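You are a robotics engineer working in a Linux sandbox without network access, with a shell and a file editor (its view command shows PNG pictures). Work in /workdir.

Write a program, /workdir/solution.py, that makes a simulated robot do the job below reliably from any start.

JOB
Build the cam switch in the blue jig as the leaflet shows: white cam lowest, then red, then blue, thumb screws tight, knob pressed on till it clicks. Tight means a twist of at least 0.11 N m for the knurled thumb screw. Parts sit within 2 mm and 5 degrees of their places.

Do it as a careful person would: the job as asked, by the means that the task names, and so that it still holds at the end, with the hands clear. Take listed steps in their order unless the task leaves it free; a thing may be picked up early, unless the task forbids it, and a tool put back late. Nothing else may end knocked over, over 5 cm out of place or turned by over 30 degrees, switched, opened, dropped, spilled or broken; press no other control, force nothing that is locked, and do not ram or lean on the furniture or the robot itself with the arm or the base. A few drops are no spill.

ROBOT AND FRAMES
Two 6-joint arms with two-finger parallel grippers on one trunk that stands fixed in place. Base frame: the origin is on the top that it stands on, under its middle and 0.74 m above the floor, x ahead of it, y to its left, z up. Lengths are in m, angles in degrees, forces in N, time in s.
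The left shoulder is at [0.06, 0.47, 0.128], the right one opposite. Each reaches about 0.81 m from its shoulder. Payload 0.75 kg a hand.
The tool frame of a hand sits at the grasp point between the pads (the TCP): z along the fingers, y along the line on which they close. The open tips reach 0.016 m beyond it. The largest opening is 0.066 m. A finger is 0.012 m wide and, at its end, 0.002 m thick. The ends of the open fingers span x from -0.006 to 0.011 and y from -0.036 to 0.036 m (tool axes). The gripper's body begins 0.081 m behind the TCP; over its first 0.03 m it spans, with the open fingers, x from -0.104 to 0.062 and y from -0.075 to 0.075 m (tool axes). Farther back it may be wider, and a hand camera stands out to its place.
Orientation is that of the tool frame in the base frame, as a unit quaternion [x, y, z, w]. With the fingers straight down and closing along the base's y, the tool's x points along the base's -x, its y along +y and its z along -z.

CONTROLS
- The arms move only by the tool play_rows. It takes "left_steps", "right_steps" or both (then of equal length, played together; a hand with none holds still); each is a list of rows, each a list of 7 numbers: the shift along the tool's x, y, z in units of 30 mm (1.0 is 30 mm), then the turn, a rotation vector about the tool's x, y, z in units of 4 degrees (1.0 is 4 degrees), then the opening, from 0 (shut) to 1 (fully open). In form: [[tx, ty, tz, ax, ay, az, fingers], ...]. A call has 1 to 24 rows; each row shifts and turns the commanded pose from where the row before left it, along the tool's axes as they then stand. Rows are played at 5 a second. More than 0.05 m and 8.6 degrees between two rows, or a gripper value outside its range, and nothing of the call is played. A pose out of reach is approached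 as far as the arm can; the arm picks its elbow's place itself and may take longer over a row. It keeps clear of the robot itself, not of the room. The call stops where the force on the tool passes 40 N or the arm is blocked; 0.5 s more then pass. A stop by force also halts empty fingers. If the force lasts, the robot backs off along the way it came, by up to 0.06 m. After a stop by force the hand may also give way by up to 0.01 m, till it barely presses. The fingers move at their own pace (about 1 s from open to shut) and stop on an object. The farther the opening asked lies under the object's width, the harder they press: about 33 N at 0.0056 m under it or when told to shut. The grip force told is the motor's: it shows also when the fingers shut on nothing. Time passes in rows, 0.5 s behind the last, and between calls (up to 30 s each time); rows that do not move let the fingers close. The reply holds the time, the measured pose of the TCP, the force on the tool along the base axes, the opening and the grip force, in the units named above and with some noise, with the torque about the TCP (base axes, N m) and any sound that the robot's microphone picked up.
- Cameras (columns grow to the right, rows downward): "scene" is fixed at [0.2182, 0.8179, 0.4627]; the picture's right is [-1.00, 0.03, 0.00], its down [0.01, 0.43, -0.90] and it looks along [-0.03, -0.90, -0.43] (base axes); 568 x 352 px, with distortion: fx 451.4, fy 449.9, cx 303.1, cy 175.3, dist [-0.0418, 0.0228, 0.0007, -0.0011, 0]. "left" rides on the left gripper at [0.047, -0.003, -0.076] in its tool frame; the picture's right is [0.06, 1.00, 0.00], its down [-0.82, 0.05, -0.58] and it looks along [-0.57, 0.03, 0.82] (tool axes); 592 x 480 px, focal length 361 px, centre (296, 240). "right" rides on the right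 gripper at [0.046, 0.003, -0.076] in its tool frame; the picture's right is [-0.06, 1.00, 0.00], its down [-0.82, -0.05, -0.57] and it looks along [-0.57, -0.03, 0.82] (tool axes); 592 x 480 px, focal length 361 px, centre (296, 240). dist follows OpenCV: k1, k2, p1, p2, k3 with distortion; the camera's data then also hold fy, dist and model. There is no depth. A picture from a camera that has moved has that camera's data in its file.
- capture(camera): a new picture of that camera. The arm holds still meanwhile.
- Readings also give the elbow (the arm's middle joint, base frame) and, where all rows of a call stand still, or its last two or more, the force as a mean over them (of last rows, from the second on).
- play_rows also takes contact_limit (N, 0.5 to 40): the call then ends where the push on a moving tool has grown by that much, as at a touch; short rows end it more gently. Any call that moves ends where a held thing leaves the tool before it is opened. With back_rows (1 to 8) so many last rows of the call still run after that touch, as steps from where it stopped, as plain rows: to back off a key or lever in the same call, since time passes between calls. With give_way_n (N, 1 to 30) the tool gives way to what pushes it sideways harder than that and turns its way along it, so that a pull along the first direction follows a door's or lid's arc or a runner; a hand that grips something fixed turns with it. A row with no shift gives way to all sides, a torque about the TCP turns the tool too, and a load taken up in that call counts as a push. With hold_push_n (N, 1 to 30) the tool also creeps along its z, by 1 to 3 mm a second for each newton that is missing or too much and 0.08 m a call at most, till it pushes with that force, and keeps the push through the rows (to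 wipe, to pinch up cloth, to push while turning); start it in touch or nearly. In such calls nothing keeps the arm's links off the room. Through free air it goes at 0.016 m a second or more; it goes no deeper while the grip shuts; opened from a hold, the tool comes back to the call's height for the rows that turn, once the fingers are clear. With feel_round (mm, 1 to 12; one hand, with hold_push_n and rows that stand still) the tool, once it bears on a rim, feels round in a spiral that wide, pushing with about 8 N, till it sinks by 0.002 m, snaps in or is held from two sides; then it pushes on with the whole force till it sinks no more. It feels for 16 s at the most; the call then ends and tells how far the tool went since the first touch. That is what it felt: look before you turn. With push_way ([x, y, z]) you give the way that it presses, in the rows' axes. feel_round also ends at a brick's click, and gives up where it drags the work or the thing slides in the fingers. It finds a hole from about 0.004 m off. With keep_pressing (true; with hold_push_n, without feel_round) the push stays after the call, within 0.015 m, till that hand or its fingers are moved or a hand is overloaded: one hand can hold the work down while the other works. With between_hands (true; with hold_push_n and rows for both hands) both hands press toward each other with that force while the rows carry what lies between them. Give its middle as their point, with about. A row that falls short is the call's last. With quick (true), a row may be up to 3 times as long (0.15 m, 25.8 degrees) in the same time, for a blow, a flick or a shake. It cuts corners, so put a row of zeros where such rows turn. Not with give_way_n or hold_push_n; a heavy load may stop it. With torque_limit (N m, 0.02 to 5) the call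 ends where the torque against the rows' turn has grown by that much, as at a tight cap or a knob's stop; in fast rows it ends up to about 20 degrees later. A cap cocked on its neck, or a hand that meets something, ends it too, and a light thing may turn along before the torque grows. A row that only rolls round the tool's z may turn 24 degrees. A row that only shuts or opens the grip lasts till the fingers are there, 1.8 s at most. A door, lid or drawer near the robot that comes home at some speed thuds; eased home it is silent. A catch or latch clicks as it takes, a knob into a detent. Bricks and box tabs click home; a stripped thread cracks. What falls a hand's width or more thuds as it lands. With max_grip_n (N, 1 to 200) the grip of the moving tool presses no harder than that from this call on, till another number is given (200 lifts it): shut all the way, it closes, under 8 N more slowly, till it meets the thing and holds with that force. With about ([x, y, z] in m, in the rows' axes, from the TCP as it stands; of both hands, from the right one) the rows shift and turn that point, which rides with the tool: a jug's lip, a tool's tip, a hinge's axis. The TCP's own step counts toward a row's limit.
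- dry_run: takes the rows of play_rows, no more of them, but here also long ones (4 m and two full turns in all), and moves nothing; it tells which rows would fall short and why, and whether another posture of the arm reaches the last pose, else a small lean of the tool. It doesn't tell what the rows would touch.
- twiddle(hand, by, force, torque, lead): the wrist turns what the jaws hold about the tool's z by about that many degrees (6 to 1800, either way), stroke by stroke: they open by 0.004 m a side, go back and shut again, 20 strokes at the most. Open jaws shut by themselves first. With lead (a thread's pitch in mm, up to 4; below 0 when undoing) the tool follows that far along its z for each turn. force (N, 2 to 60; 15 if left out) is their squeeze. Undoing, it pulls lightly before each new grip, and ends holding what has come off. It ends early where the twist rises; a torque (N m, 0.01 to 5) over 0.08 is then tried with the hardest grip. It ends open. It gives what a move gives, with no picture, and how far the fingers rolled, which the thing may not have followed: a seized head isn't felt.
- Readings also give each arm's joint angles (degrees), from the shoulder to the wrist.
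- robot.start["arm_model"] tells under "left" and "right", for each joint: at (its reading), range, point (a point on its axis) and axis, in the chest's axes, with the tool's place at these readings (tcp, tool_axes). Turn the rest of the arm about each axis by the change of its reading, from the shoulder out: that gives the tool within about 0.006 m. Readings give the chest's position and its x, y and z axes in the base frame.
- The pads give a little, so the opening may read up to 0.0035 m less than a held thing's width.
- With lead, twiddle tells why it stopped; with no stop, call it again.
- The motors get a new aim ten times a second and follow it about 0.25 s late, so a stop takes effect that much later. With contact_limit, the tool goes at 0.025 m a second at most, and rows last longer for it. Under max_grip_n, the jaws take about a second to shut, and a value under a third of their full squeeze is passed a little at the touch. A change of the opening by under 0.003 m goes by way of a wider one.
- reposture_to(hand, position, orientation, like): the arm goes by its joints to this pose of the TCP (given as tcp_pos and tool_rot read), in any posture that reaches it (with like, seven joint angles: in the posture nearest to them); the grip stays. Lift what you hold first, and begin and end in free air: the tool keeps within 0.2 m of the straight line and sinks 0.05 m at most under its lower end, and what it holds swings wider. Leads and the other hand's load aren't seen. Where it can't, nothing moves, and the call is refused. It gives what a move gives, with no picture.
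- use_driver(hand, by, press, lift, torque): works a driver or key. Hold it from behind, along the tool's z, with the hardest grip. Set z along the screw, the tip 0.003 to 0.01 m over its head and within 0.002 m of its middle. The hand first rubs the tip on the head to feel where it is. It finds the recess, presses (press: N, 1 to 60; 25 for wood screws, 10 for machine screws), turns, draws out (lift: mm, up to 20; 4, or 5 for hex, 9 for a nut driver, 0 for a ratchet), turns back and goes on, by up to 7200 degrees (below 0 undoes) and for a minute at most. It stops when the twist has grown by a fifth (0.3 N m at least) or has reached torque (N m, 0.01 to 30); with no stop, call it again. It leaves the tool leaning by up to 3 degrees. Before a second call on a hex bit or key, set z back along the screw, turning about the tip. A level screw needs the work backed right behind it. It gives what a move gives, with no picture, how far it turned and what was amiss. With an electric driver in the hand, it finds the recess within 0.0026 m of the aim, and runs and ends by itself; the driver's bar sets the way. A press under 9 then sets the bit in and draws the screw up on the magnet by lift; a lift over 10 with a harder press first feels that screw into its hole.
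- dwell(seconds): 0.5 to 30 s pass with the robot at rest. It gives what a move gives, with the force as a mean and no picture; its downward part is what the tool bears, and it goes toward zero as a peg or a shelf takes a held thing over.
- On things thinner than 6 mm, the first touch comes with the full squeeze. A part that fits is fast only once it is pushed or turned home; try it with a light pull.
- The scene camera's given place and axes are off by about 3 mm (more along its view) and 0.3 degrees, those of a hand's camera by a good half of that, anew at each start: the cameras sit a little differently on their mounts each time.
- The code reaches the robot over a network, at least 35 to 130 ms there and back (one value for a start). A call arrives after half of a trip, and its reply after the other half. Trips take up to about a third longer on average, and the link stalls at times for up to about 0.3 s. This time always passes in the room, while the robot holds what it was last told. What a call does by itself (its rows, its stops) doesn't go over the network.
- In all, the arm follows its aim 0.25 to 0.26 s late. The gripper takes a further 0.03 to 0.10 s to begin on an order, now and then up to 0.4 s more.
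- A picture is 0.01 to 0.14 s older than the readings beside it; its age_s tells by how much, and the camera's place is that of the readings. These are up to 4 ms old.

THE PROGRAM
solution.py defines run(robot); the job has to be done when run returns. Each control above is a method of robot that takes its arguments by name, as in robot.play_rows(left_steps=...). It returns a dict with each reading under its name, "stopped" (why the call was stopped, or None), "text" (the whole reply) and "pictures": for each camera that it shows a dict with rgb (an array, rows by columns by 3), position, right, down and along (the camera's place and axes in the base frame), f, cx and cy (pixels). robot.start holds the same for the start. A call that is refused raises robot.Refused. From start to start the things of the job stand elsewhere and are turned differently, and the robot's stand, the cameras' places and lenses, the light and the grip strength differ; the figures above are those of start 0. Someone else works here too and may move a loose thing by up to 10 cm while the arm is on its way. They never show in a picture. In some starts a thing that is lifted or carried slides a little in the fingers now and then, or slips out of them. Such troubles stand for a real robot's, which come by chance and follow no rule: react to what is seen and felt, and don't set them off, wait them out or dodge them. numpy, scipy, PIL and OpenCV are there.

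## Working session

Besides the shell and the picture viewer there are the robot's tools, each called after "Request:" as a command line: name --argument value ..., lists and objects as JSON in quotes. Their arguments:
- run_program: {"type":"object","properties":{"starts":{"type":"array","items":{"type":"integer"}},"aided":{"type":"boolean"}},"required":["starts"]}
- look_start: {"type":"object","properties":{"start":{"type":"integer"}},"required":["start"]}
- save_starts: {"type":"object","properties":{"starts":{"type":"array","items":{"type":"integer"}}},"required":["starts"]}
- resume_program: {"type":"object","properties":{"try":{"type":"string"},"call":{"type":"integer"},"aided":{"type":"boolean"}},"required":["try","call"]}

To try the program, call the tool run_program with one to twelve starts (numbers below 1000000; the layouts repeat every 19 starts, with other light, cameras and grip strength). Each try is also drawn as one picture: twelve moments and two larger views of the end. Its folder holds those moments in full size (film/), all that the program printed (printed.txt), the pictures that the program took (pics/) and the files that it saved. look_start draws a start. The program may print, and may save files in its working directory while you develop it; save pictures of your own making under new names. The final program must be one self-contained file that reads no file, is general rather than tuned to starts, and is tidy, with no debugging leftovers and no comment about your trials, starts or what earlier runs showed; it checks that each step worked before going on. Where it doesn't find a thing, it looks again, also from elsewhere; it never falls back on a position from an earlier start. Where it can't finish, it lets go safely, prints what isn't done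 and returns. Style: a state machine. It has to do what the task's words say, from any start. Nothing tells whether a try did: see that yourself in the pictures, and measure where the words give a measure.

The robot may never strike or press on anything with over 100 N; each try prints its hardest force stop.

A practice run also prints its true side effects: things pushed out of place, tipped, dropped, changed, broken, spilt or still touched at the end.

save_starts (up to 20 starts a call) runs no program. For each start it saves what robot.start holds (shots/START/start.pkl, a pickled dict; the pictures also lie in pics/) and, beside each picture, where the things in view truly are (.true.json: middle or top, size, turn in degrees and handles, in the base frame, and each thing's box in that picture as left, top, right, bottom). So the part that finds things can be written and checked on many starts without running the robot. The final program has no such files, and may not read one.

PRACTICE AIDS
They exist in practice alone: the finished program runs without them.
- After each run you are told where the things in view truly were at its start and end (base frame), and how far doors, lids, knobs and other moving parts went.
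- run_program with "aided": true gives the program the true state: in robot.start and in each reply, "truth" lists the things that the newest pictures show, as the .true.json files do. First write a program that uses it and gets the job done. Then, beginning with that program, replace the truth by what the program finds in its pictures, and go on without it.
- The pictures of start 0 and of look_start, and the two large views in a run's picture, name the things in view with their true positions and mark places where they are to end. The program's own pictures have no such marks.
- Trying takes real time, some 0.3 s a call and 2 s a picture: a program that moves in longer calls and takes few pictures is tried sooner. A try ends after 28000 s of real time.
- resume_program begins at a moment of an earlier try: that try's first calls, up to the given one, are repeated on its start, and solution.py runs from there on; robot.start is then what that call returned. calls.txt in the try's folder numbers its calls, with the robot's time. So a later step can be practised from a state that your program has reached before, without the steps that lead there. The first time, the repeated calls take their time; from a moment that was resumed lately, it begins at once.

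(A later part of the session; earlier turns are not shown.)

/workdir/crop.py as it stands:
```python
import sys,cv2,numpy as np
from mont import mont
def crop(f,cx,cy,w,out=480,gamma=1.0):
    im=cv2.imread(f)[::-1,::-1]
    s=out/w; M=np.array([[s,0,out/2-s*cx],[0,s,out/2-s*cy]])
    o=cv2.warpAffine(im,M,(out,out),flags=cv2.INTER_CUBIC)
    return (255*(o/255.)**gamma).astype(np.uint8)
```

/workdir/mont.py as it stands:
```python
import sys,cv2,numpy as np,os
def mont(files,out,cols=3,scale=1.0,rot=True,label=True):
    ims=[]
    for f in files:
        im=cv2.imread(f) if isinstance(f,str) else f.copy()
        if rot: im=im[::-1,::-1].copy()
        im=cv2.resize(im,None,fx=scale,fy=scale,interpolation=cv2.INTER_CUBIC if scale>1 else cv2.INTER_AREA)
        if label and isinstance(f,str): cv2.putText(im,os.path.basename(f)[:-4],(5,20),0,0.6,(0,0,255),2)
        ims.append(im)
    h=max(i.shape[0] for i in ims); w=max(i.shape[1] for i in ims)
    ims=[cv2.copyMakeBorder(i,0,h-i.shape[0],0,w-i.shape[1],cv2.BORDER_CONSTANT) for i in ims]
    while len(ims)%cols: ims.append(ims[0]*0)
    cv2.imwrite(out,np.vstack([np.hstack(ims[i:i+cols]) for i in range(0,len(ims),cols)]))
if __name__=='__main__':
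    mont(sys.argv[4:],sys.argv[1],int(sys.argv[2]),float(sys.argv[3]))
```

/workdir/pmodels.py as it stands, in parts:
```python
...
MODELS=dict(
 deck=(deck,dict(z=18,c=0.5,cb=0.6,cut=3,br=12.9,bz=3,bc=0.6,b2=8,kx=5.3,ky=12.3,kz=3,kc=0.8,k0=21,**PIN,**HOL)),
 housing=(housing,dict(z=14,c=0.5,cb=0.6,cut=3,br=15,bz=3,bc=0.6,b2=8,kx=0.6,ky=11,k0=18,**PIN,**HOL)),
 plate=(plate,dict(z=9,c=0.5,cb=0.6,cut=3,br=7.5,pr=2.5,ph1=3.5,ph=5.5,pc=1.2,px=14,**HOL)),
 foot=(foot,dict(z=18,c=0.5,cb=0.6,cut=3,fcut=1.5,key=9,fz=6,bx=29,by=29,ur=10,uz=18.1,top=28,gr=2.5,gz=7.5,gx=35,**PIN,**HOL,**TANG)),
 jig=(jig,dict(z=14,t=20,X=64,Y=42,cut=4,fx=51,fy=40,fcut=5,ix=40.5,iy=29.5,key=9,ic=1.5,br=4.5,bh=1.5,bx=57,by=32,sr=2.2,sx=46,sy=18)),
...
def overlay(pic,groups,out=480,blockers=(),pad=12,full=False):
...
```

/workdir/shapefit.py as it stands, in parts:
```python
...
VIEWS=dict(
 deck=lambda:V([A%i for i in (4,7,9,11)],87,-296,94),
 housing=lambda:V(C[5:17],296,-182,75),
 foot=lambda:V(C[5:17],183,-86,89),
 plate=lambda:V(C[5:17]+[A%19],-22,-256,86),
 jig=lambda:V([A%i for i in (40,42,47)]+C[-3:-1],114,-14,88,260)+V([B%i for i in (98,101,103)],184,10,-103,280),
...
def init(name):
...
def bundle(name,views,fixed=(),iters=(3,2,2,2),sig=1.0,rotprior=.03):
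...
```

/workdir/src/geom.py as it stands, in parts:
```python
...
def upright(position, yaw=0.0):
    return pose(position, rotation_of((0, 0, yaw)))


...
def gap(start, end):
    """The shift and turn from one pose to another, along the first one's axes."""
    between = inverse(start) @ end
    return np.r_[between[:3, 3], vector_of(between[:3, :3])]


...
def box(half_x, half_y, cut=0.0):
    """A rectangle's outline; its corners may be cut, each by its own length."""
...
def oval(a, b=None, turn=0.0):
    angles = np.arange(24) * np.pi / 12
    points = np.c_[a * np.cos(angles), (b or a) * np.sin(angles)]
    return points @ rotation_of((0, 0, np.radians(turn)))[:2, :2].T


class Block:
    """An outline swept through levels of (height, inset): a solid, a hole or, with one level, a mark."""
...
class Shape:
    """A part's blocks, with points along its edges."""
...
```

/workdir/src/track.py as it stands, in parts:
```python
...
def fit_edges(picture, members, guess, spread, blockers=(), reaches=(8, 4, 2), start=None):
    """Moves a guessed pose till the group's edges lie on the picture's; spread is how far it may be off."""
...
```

```bash
cd /workdir; python3 - <<'EOF'
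from crop import *
import glob
f=lambda n: glob.glob(f'/workdir/runs/005_start10/pics/{n}_*.png')[0]
mont([crop(f(n),296,240,480,gamma=.7) for n in ('043','089','091','094','096')]+[crop('/workdir/runs/010_start0/pics/007_right.png',120,410,140,gamma=.7),crop('/workdir/runs/009_start4/pics/009_left.png',350,270,200,gamma=.7),crop('/workdir/runs/009_start4/pics/012_left.png',250,120,200,gamma=.7)],'/workdir/v/a.png',4,rot=False)
EOF
cat shapefit.py | head -90; sed -n 1,25p pmodels.py
```

```text
import sys,glob,pickle
from pmodels import *
from mont import mont
I=np.eye(4)
FM=np.zeros((480,592),np.uint8)
def fingermask(pic):
    m=np.zeros((480,592),np.uint8)
    for poly in ([(0,205),(180,145),(194,197),(100,480),(0,480)],[(592,170),(416,142),(405,190),(500,480),(592,480)]):
        cv2.fillPoly(m,[np.array(poly)],1)
    pic.free=m==0
A='runs/005_start0/pics/%03d_right.png'; B='runs/005_start10/pics/%03d_right.png'
C=sorted(glob.glob('runs/006_start0/pics/*_right.png'))[1:]
Bs=sorted(glob.glob('runs/005_start10/pics/*_right.png'))[1:]
def near(files,c,dmax):
    o=[]
    for f in files:
        p=loadpic(f); s=carry(inverse(p.told),np.array([c]))[0]; u=p.project(s)
        if 0<s[2] and np.linalg.norm(s)<dmax and 170<u[0]<420 and 40<u[1]<400: o.append(f)
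    return o
def V(files,x,y,yaw,dmax=200): return [(f,upright((x,y,0),np.radians(yaw))) for f in near(files,(x,y,10),dmax)]
VIEWS=dict(
 deck=lambda:V([A%i for i in (4,7,9,11)],87,-296,94),
 housing=lambda:V(C[5:17],296,-182,75),
 foot=lambda:V(C[5:17],183,-86,89),
 plate=lambda:V(C[5:17]+[A%19],-22,-256,86),
 jig=lambda:V([A%i for i in (40,42,47)]+C[-3:-1],114,-14,88,260)+V([B%i for i in (98,101,103)],184,10,-103,280),
 white=lambda:V(Bs,71,-41,-39), red=lambda:V(Bs,160,-162,-143), blue=lambda:V(Bs,22,-187,-53),
 star=lambda:V(Bs,-14,-267,-67), bridge=lambda:V(Bs,78,-236,-81)+V(Bs,119,-47,-56),
 ring=lambda:V(Bs,198,-271,None or 0), knob=lambda:V(Bs,272,-267,0))
def init(name):
    sh=shape(name); out=[]
    for f,T in VIEWS[name]():
        pic=loadpic(f); fingermask(pic); best=[]
        for dy in (range(0,180,10) if name in('ring','knob') else (-12,-8,-4,0,4,8,12)):
          for dz in (-6,0,6):
            g=inverse(pic.told)@T@upright((0,0,dz),np.radians(dy))
            best.append(slide(pic,[(sh,I)],g,45))
        best.sort(key=lambda b:-b[0])
        fits=[fit_edges(pic,[(sh,I)],g,[5,5,5,.05,.05,.1],reaches=(6,4,2)) for s,g in best[:5]]
        ft=max(fits,key=lambda f:f.score); out.append([pic,ft.place,f,ft.score])
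    return out
def bundle(name,views,fixed=(),iters=(3,2,2,2),sig=1.0,rotprior=.03):
    fn,P=MODELS[name]; keys=[k for k in P if k not in fixed]; P0=dict(P); g0=[v[1].copy() for v in views]
    for reach in iters:
      sh=Shape(fn(P)); dP=[]
      for k in keys:
          Q=dict(P); Q[k]+=1e-3
          try: dP.append((Shape(fn(Q),counts=sh.counts).points-sh.points)/1e-3)
          except ValueError:
              Q[k]-=2e-3; dP.append(-(Shape(fn(Q),counts=sh.counts).points-sh.points)/1e-3)
      dP=np.array(dP); n=len(keys); N=n+6*len(views); dat=[]
      for i,(pic,T,f,_) in enumerate(views):
          idx=sh.facing(inverse(T)[:3,3]); idx=idx[pic.shows(pic.project(carry(T,sh.points[idx])))]
          px,nr=edge_normals(pic,T,sh.points[idx],sh.tangents[idx]); off,st=pic.crossings(px,nr,reach)
          J=edge_jacobian(pic,T,sh.points[idx],nr); Jf=np.zeros((len(idx),N)); Jf[:,:n]=np.einsum('nj,knj->nk',J[:,:3],dP[:,idx]); Jf[:,n+6*i:n+6*i+6]=J
          dat.append((Jf,off,st,sh.weights[idx]))
      J,off,st,w=[np.concatenate(x) for x in zip(*dat)]
      pr=np.r_[[1/(sig*(10 if k=='turn' else 1))**2 for k in keys],np.tile([.01,.01,.01,1/rotprior**2,1/rotprior**2,1],len(views))]
      cur=np.r_[[P[k]-P0[k] for k in keys],np.concatenate([gap(g,v[1]) for g,v in zip(g0,views)])]
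      x=np.zeros(N)
      for width in np.geomspace(reach/1.5,max(.5,reach/4),8):
          mis=off-(J@x)[:,None]; lk=st/(st+6)*np.exp(-.5*(mis/width)**2); tot=lk.sum(1); m=(lk*mis).sum(1)/(tot+1e-9); tr=w*tot/(tot+.15)
          H=J.T@(J*tr[:,None])+np.diag(pr); x+=np.linalg.solve(H,J.T@(tr*m)-pr*(cur+x))
      for k,d in zip(keys,x): P[k]+=d
      for i,v in enumerate(views): v[1]=nudged(v[1],x[n+6*i:n+6*i+6])
    sd=np.sqrt(np.diag(np.linalg.inv(H)))*.5
    print(name,' '.join(f'{k}={P[k]:.2f}({s:.2f})' for k,s in zip(keys,sd)),'rms',np.sqrt((tr*m*m).sum()/tr.sum()).round(2))
def store(name):
    d=json.load(open('params.json')) if os.path.exists('params.json') else {}
    d[name]=MODELS[name][1]; json.dump(d,open('params.json','w'))
FIX=dict(jig=('ix',),white=('top',),red=('top',),blue=('top',),star=('top',),knob=('top','y'),ring=('r',),bridge=('y',),foot=())
if __name__=='__main__':
    ims=[]
    for name in sys.argv[2:]:
        views=init(name); print([(v[2][-13:-10],round(v[3],2)) for v in views])
        if sys.argv[1]!='show':
            bundle(name,views,FIX.get(name,())+('c','cb','hc','bc','kc','sc','tc','tz','iy','o1','o2') if name!='jig' else ('ix',))
            if sys.argv[1]=='store': store(name)
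        sh=shape(name); ims+=[overlay(v[0],[([(sh,I)],v[1])]) for v in views[:4]]
    mont(ims,'v/a.png',4,rot=False)
exec(open('/workdir/src/geom.py').read()); exec(open('/workdir/src/track.py').read())
DIAG=((1,1),(-1,-1)); ANTI=((1,-1),(-1,1))
def pins(P,z): return [Block(oval(P['pr']),[(z,0),(z+P['ph1'],0),(z+P['ph'],P['pc'])],at=(sx*P['px'],sy*P['py'])) for sx,sy in ANTI]
def sholes(P,z,z0=0): return [Block(oval(P['hr']),[(z0,0),(z-P['hc'],0),(z,-P['hc'])],at=(sx*P['hx'],sy*P['hy']),hole=True,faint=(0,)) for sx,sy in DIAG]
def tang(P,z,top): return Block(box(P['tx'],P['ty']),[(z,0),(top-P['tz'],0),(top,P['tc'])])
def deck(P):
    z=P['z']; c=P['c']
    return [Block(box(29,29,P['cut']),[(0,P['cb']),(P['cb'],0),(z-c,0),(z,c)],faint=(0,))]+pins(P,z)+sholes(P,z)+[
      Block(oval(P['br']),[(P['bz'],0),(z-P['bc'],0),(z,-P['bc'])],hole=True),
      Block(oval(P['b2']),[(0,0),(P['bz'],0)],hole=True,faint=(0,))]+[
      Block(box(P['kx'],P['ky']),[(P['kz'],0),(z-P['kc'],0),(z,-P['kc'])],at=(s*P['k0'],0),hole=True) for s in (1,-1)]
def housing(P):
    z=P['z']; c=P['c']
    return [Block(box(29,29,P['cut']),[(0,P['cb']),(P['cb'],0),(z-c,0),(z,c)],faint=(0,))]+pins(P,z)+sholes(P,z)+[
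      Block(oval(P['br']),[(P['bz'],0),(z-P['bc'],0),(z,-P['bc'])],hole=True),
      Block(oval(P['b2']),[(0,0),(P['bz'],0)],hole=True,faint=(0,))]+[
      Block(box(P['kx'],P['ky']),[(z,0)],at=(s*P['k0'],0)) for s in (1,-1)]
def plate(P):
    z=P['z']; c=P['c']
    return [Block(box(29,29,P['cut']),[(0,P['cb']),(P['cb'],0),(z-c,0),(z,c)],faint=(0,))]+sholes(P,z)+[
      Block(oval(P['br']),[(0,0),(z,0)],hole=True)]+[
      Block(oval(P['pr']),[(z,0),(z+P['ph1'],0),(z+P['ph'],P['pc'])],at=(s*P['px'],0)) for s in (1,-1)]
def foot(P):
    z=P['z']; c=P['c']; f=P['fcut']
    return [Block(box(40,29,(f,f,P['key'],f)),[(0,0),(P['fz'],0)]),Block(box(P['bx'],P['by'],P['cut']),[(P['fz'],0),(z-c,0),(z,c)])]+pins(P,z)+sholes(P,z)+[
```

View /workdir/v/a.png

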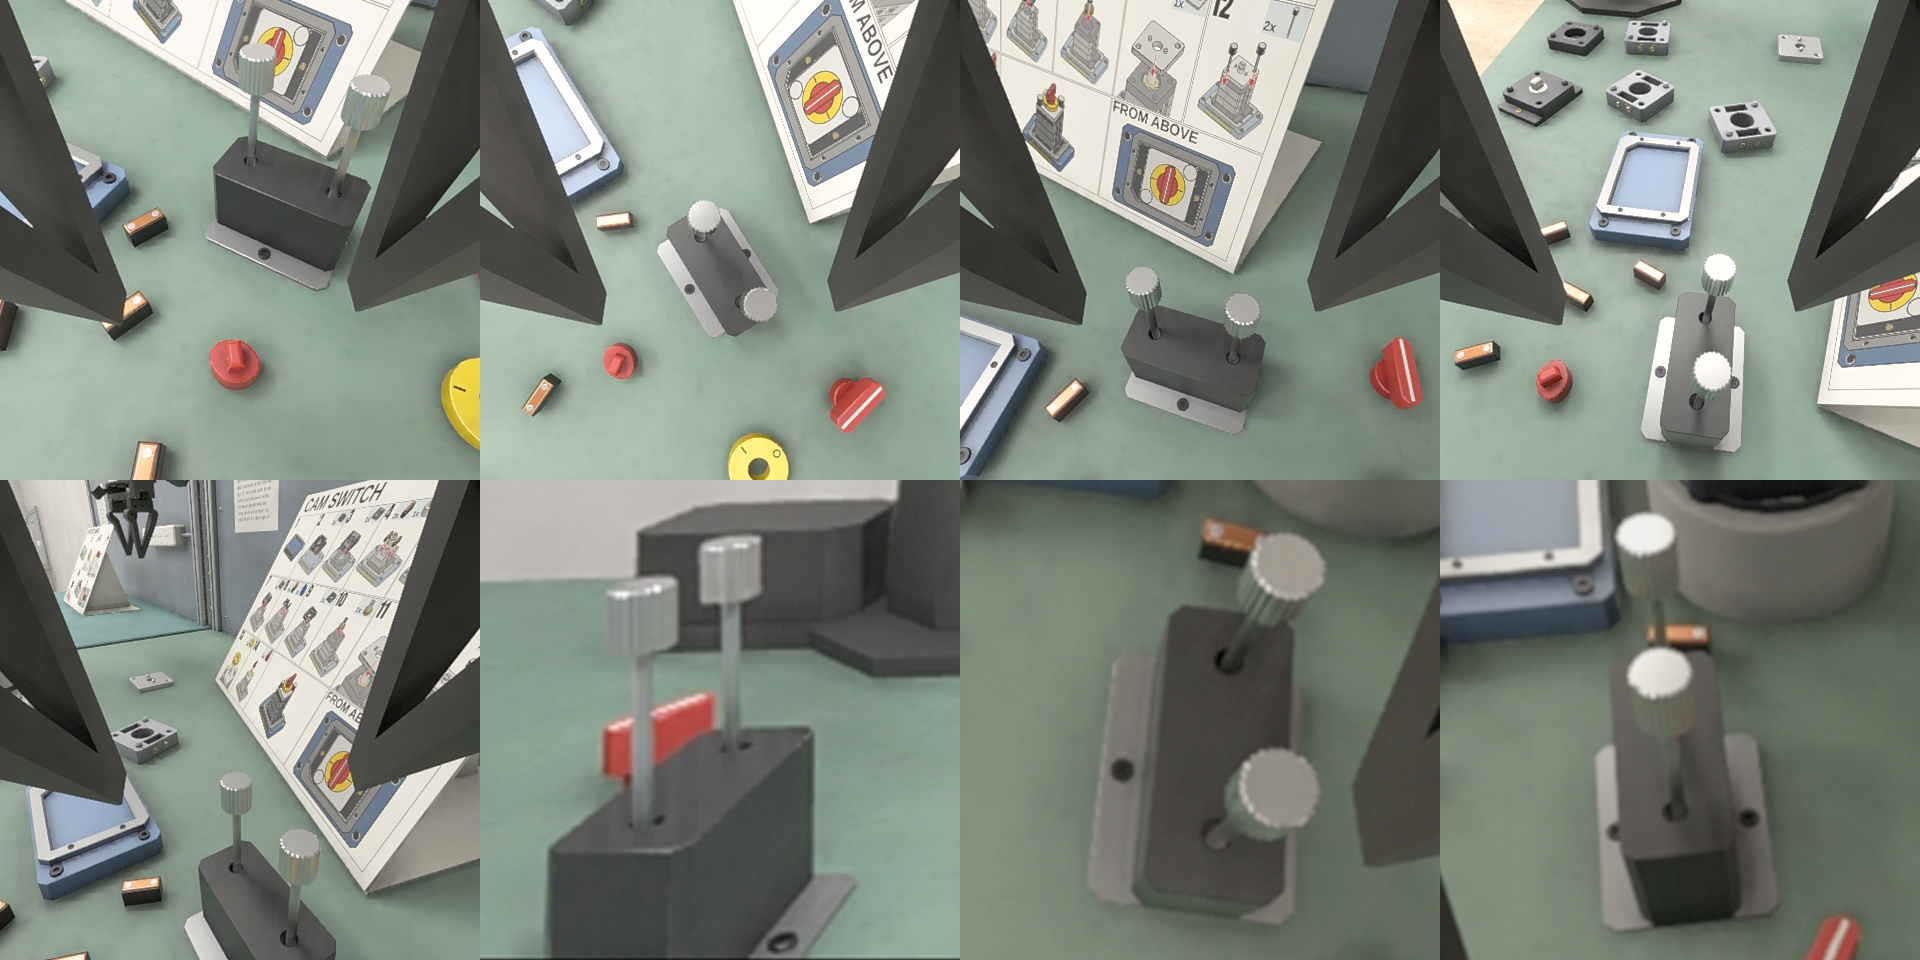

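```bash
cd /workdir && cat > _a.py <<'EOF'
import shapefit as sf
from shapefit import *
import pmodels
def holder(P): return [Block(box(P['ax'],P['ay'],P['ac']),[(0,0),(P['az'],0)],faint=(0,)),Block(box(P['bx'],P['by'],P['bc']),[(P['az'],0),(P['z'],0)])]+[Block(oval(P['hr']),[(4,0),(P['z'],0)],(s*24,0),hole=True) for s in (1,-1)]+[Block(oval(P['mr']),[(P['az']+.5,0)],(0,s*P['my'])) for s in (1,-1)]
def screw(P): return [Block(oval(P['sr']),[(0,0),(P['hz'],0)]),Block(oval(P['r']),[(P['hz'],0),(102,0)])]
MODELS['holder']=(holder,dict(ax=35,ay=25,ac=2,az=2,bx=38,by=15,bc=3,z=46,hr=3.5,mr=3,my=20))
MODELS['screw']=(screw,dict(sr=2,hz=84,r=7.8))
fs=[B%i for i in (43,89,91,94,96)]
VIEWS['holder']=lambda:[(f,upright((231,-150,0),np.radians(-79))) for f in fs]
views=init('holder'); print([round(v[3],2) for v in views])
for k in range(2): bundle('holder',views,(),iters=(8,6,4,3,2,2),sig=3)
sh=Shape(holder(MODELS['holder'][1])); ims=[overlay(v[0],[([(sh,I)],v[1])]) for v in views[:4]]
sv=[]
for v in views:
    for s in (1,-1):
        g=v[1]@upright((24*s,0,3)); ss=Shape(screw(MODELS['screw'][1]))
        f=fit_edges(v[0],[(ss,I)],g,np.array([1,1,.5,.04,.04,.001]),[(sh,v[1])],reaches=(12,8,4,2)); sv.append([v[0],f.place,'',f.score]); print(round(f.score,2),gap(g,f.place).round(3))
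ims+=[overlay(v[0],[([(ss,I)],v[1])]) for v in sv[:2]+sv[4:6]]
mont(ims,'v/a.png',4,rot=False)
EOF
python3 _a.py
```

```text
[0.56, 0.55, 0.52, 0.59, 0.7]
holder ax=38.82(0.11) ay=26.65(0.07) ac=1.50(0.60) az=-5.14(0.95) bx=38.87(0.09) by=16.19(0.05) bc=0.14(0.05) z=47.87(0.94) hr=3.05(0.04) mr=4.03(0.07) my=22.79(0.10) rms 0.36
holder ax=39.51(0.09) ay=25.27(0.06) ac=3.18(0.13) az=-5.82(0.87) bx=39.43(0.08) by=17.56(0.04) bc=0.08(0.04) z=48.83(0.86) hr=3.58(0.03) mr=3.57(0.07) my=21.94(0.10) rms 0.39
0.44 [-0.652 -0.583  0.046  0.045  0.006  0.   ]
0.58 [-1.336 -0.872  0.005  0.011  0.022 -0.   ]
0.42 [-1.218e+00 -1.269e+00 -1.000e-03  3.600e-02 -1.200e-02  0.000e+00]
0.42 [-0.213 -0.523 -0.025  0.042  0.032 -0.   ]
0.65 [-1.668 -0.247  0.061 -0.036  0.029 -0.   ]
0.77 [-1.02  -0.899  0.04  -0.011  0.013  0.   ]
0.4 [-1.23   1.267 -0.036  0.038  0.042  0.   ]
0.33 [-0.453  1.475  0.004  0.052  0.042  0.   ]
0.44 [-0.192 -0.486 -0.051  0.002  0.052 -0.   ]
0.75 [-0.842 -0.656  0.359 -0.075 -0.028  0.   ]
```

View /workdir/v/a.png

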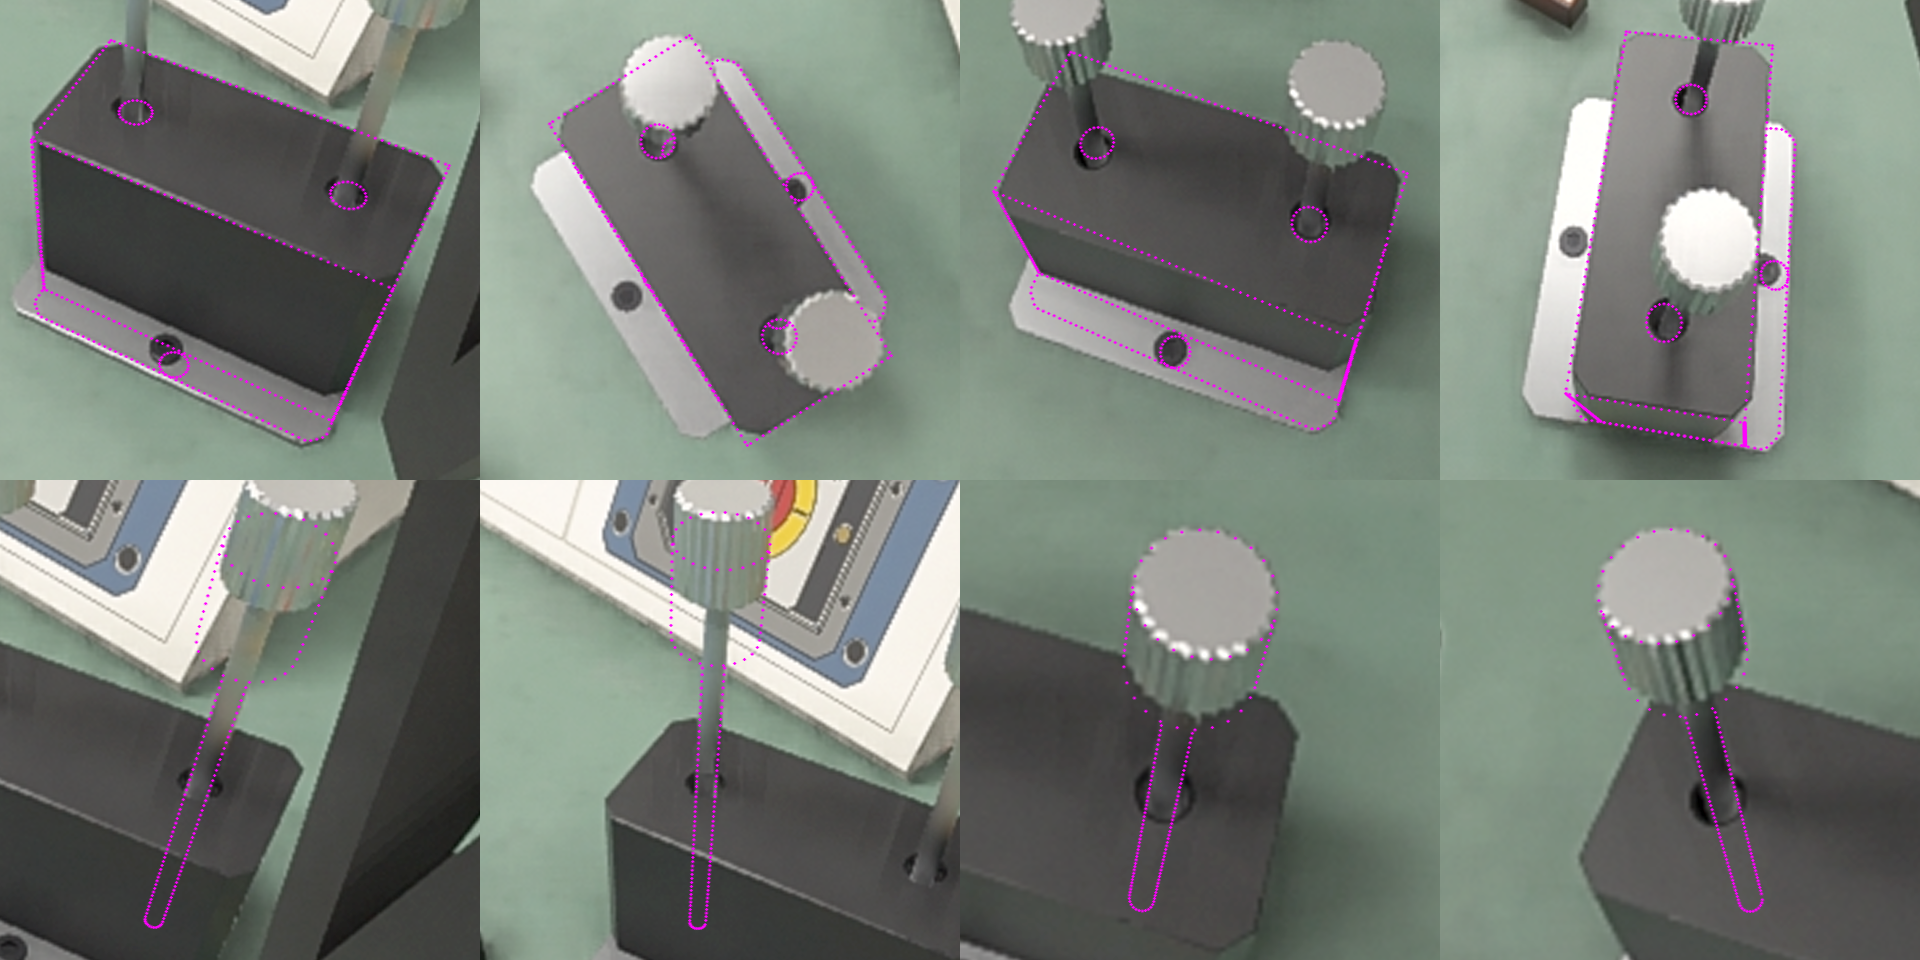

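```bash
cd /workdir && cat > _a.py <<'EOF'
import shapefit as sf
from shapefit import *
import pmodels
def holder(P): return [Block(box(P['ax'],P['ay'],P['ac']),[(0,0),(P['az'],0)],faint=(0,)),Block(box(P['bx'],P['by'],P['bc']),[(P['az'],0),(P['z'],0)])]+[Block(oval(P['hr']),[(4,0),(P['z'],0)],(s*24,0),hole=True) for s in (1,-1)]+[Block(oval(P['mr']),[(P['az']+.5,0)],(0,s*P['my'])) for s in (1,-1)]
def screw(P): return [Block(oval(P['sr']),[(0,0),(P['hz'],0)]),Block(oval(P['r']),[(P['hz'],0),(102,0)])]
MODELS['screw']=(screw,dict(sr=2,hz=85,r=7.8))
fs=[B%i for i in (43,89,91,94,96)]
VIEWS['holder']=lambda:[(f,upright((231,-150,0),np.radians(-79))) for f in fs]
best=None
for z in (42,47,52):
  for bx,by,ay in ((39,15,27),(40,16,28)):
    MODELS['holder']=(holder,dict(ax=bx,ay=ay,ac=3,az=2,bx=bx,by=by,bc=4,z=z,hr=3.5,mr=3,my=21.5))
    views=init('holder'); bundle('holder',views,('az','ac','bc'),iters=(6,4,3,2,2),sig=2)
    sh=Shape(holder(MODELS['holder'][1])); sc=[fit_edges(v[0],[(sh,I)],v[1],np.array([1,1,1,.01,.01,.01]),reaches=(2,)).score for v in views]; print(z,np.round(sc,2))
    if best is None or np.mean(sc)>best[0]: best=(np.mean(sc),views,sh,dict(MODELS['holder'][1]))
_,views,sh,P=best; print(P)
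ims=[overlay(v[0],[([(sh,I)],v[1])]) for v in views[:4]]
sv=[]
for v in views:
    for s in (1,-1):
        g=v[1]@upright((24*s,0,3)); ss=Shape(screw(MODELS['screw'][1]))
        f=fit_edges(v[0],[(ss,I)],g,np.array([1,1,3,.04,.04,.001]),[(sh,v[1])],reaches=(12,8,4,2)); sv.append([v[0],f.place,'',f.score]); print(round(f.score,2),gap(g,f.place).round(3))
ims+=[overlay(v[0],[([(ss,I)],v[1])]) for v in sv[:2]+sv[4:6]]
mont(ims,'v/a.png',4,rot=False)
EOF
python3 _a.py
```

```text
holder ax=37.93(0.09) ay=29.60(0.06) bx=39.20(0.08) by=17.33(0.04) z=41.36(0.15) hr=3.05(0.04) mr=3.70(0.04) my=23.55(0.08) rms 0.37
42 [0.71 0.84 0.73 0.75 0.84]
holder ax=38.26(0.08) ay=29.70(0.06) bx=39.18(0.07) by=17.41(0.03) z=41.33(0.14) hr=3.71(0.03) mr=3.72(0.04) my=23.65(0.08) rms 0.34
42 [0.7  0.84 0.77 0.84 0.89]
holder ax=38.40(0.08) ay=29.80(0.06) bx=39.28(0.07) by=17.45(0.03) z=41.74(0.14) hr=3.73(0.03) mr=3.73(0.04) my=23.73(0.08) rms 0.34
47 [0.69 0.84 0.77 0.84 0.89]
holder ax=38.01(0.10) ay=29.55(0.08) bx=39.18(0.10) by=17.27(0.04) z=41.52(0.16) hr=1.96(0.04) mr=3.69(0.04) my=23.53(0.09) rms 0.34
47 [0.72 0.85 0.7  0.83 0.89]
holder ax=38.91(0.10) ay=30.45(0.08) bx=40.66(0.10) by=17.73(0.04) z=43.62(0.17) hr=2.54(0.04) mr=3.79(0.04) my=24.22(0.09) rms 0.35
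52 [0.73 0.81 0.7  0.78 0.88]
holder ax=38.69(0.10) ay=30.06(0.07) bx=39.99(0.09) by=17.51(0.04) z=42.88(0.17) hr=2.49(0.04) mr=3.75(0.04) my=23.94(0.08) rms 0.35
52 [0.71 0.83 0.71 0.81 0.87]
{'ax': np.float64(38.26484216559246), 'ay': np.float64(29.703534936210556), 'ac': 3, 'az': 2, 'bx': np.float64(39.180410397425725), 'by': np.float64(17.41275541593371), 'bc': 4, 'z': np.float64(41.32556632338833), 'hr': np.float64(3.708986193754379), 'mr': np.float64(3.7184172853048216), 'my': np.float64(23.648518783243773)}
0.53 [-2.979 -0.132 -4.576 -0.044 -0.012  0.   ]
0.63 [-0.254  0.111 -3.768 -0.028 -0.02  -0.   ]
0.81 [ 0.93   0.349 -8.11  -0.024 -0.013 -0.   ]
0.75 [-7.4000e-02  1.0350e+00 -1.1206e+01 -2.0000e-02 -7.0000e-03 -0.0000e+00]
0.63 [-1.32   0.051 -7.024 -0.024  0.011 -0.   ]
0.77 [ 4.730e-01  2.140e-01 -7.297e+00 -2.000e-02 -3.000e-03 -0.000e+00]
0.61 [-9.8200e-01 -1.1040e+00 -1.2193e+01 -4.3000e-02 -1.1000e-02 -0.0000e+00]
0.77 [ 0.073 -0.305 -9.173 -0.028 -0.017 -0.   ]
0.71 [-0.573 -0.929 -8.355 -0.038  0.011 -0.   ]
0.76 [ 6.100e-02 -1.800e-01 -7.632e+00 -2.700e-02  3.000e-03 -0.000e+00]
```

View /workdir/v/a.png

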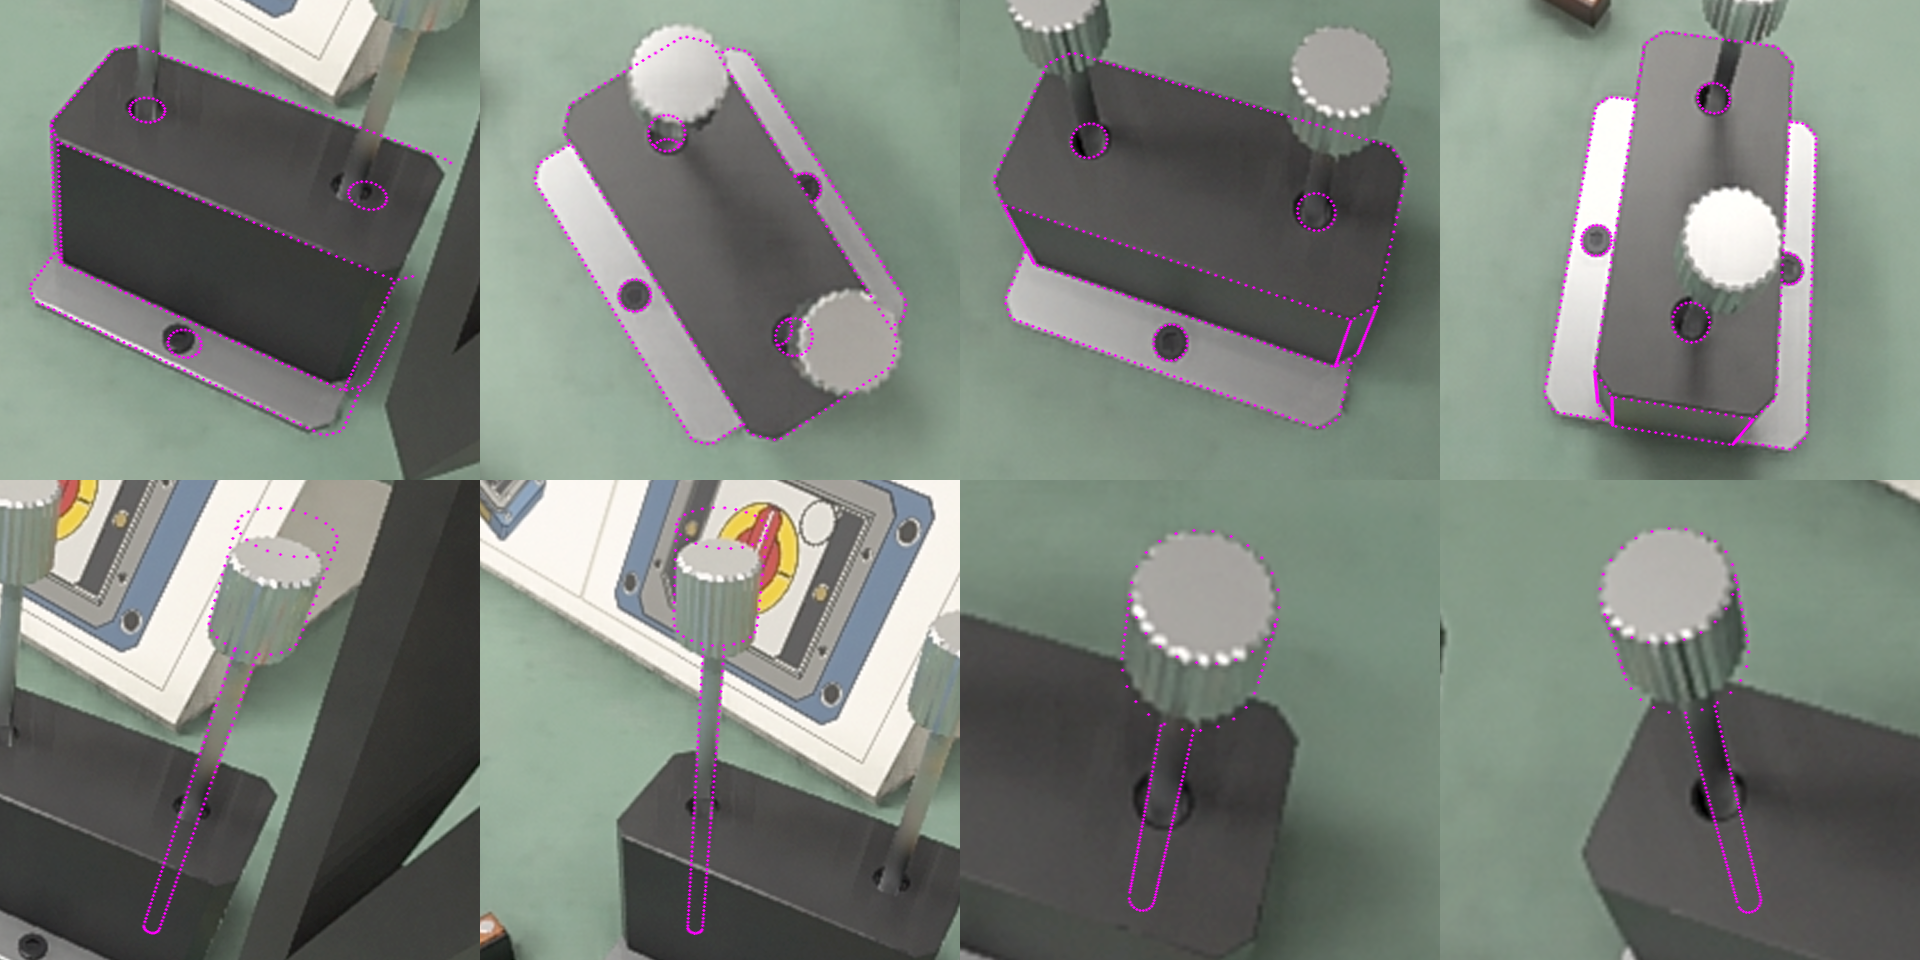

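```bash
cd /workdir; ls; wc -l src/*.py exp/*.py dev.py
```

```text
_a.py
_b.py
crop.py
dev.py
exp
mont.py
pics
plot.py
pmodels.py
runs
shapefit.py
shots
solution.py
src
start0
tools.py
v
  171 src/geom.py
   39 src/kin.py
   92 src/parts.py
  149 src/track.py
   16 exp/e1.py
   14 exp/e2.py
   22 exp/e3.py
   25 exp/e4.py
   18 exp/e5.py
   22 exp/e6.py
   30 exp/e7.py
    9 exp/e8.py
   16 exp/e9.py
   67 exp/lib0.py
   46 exp/lib1.py
   32 dev.py
  768 total
```

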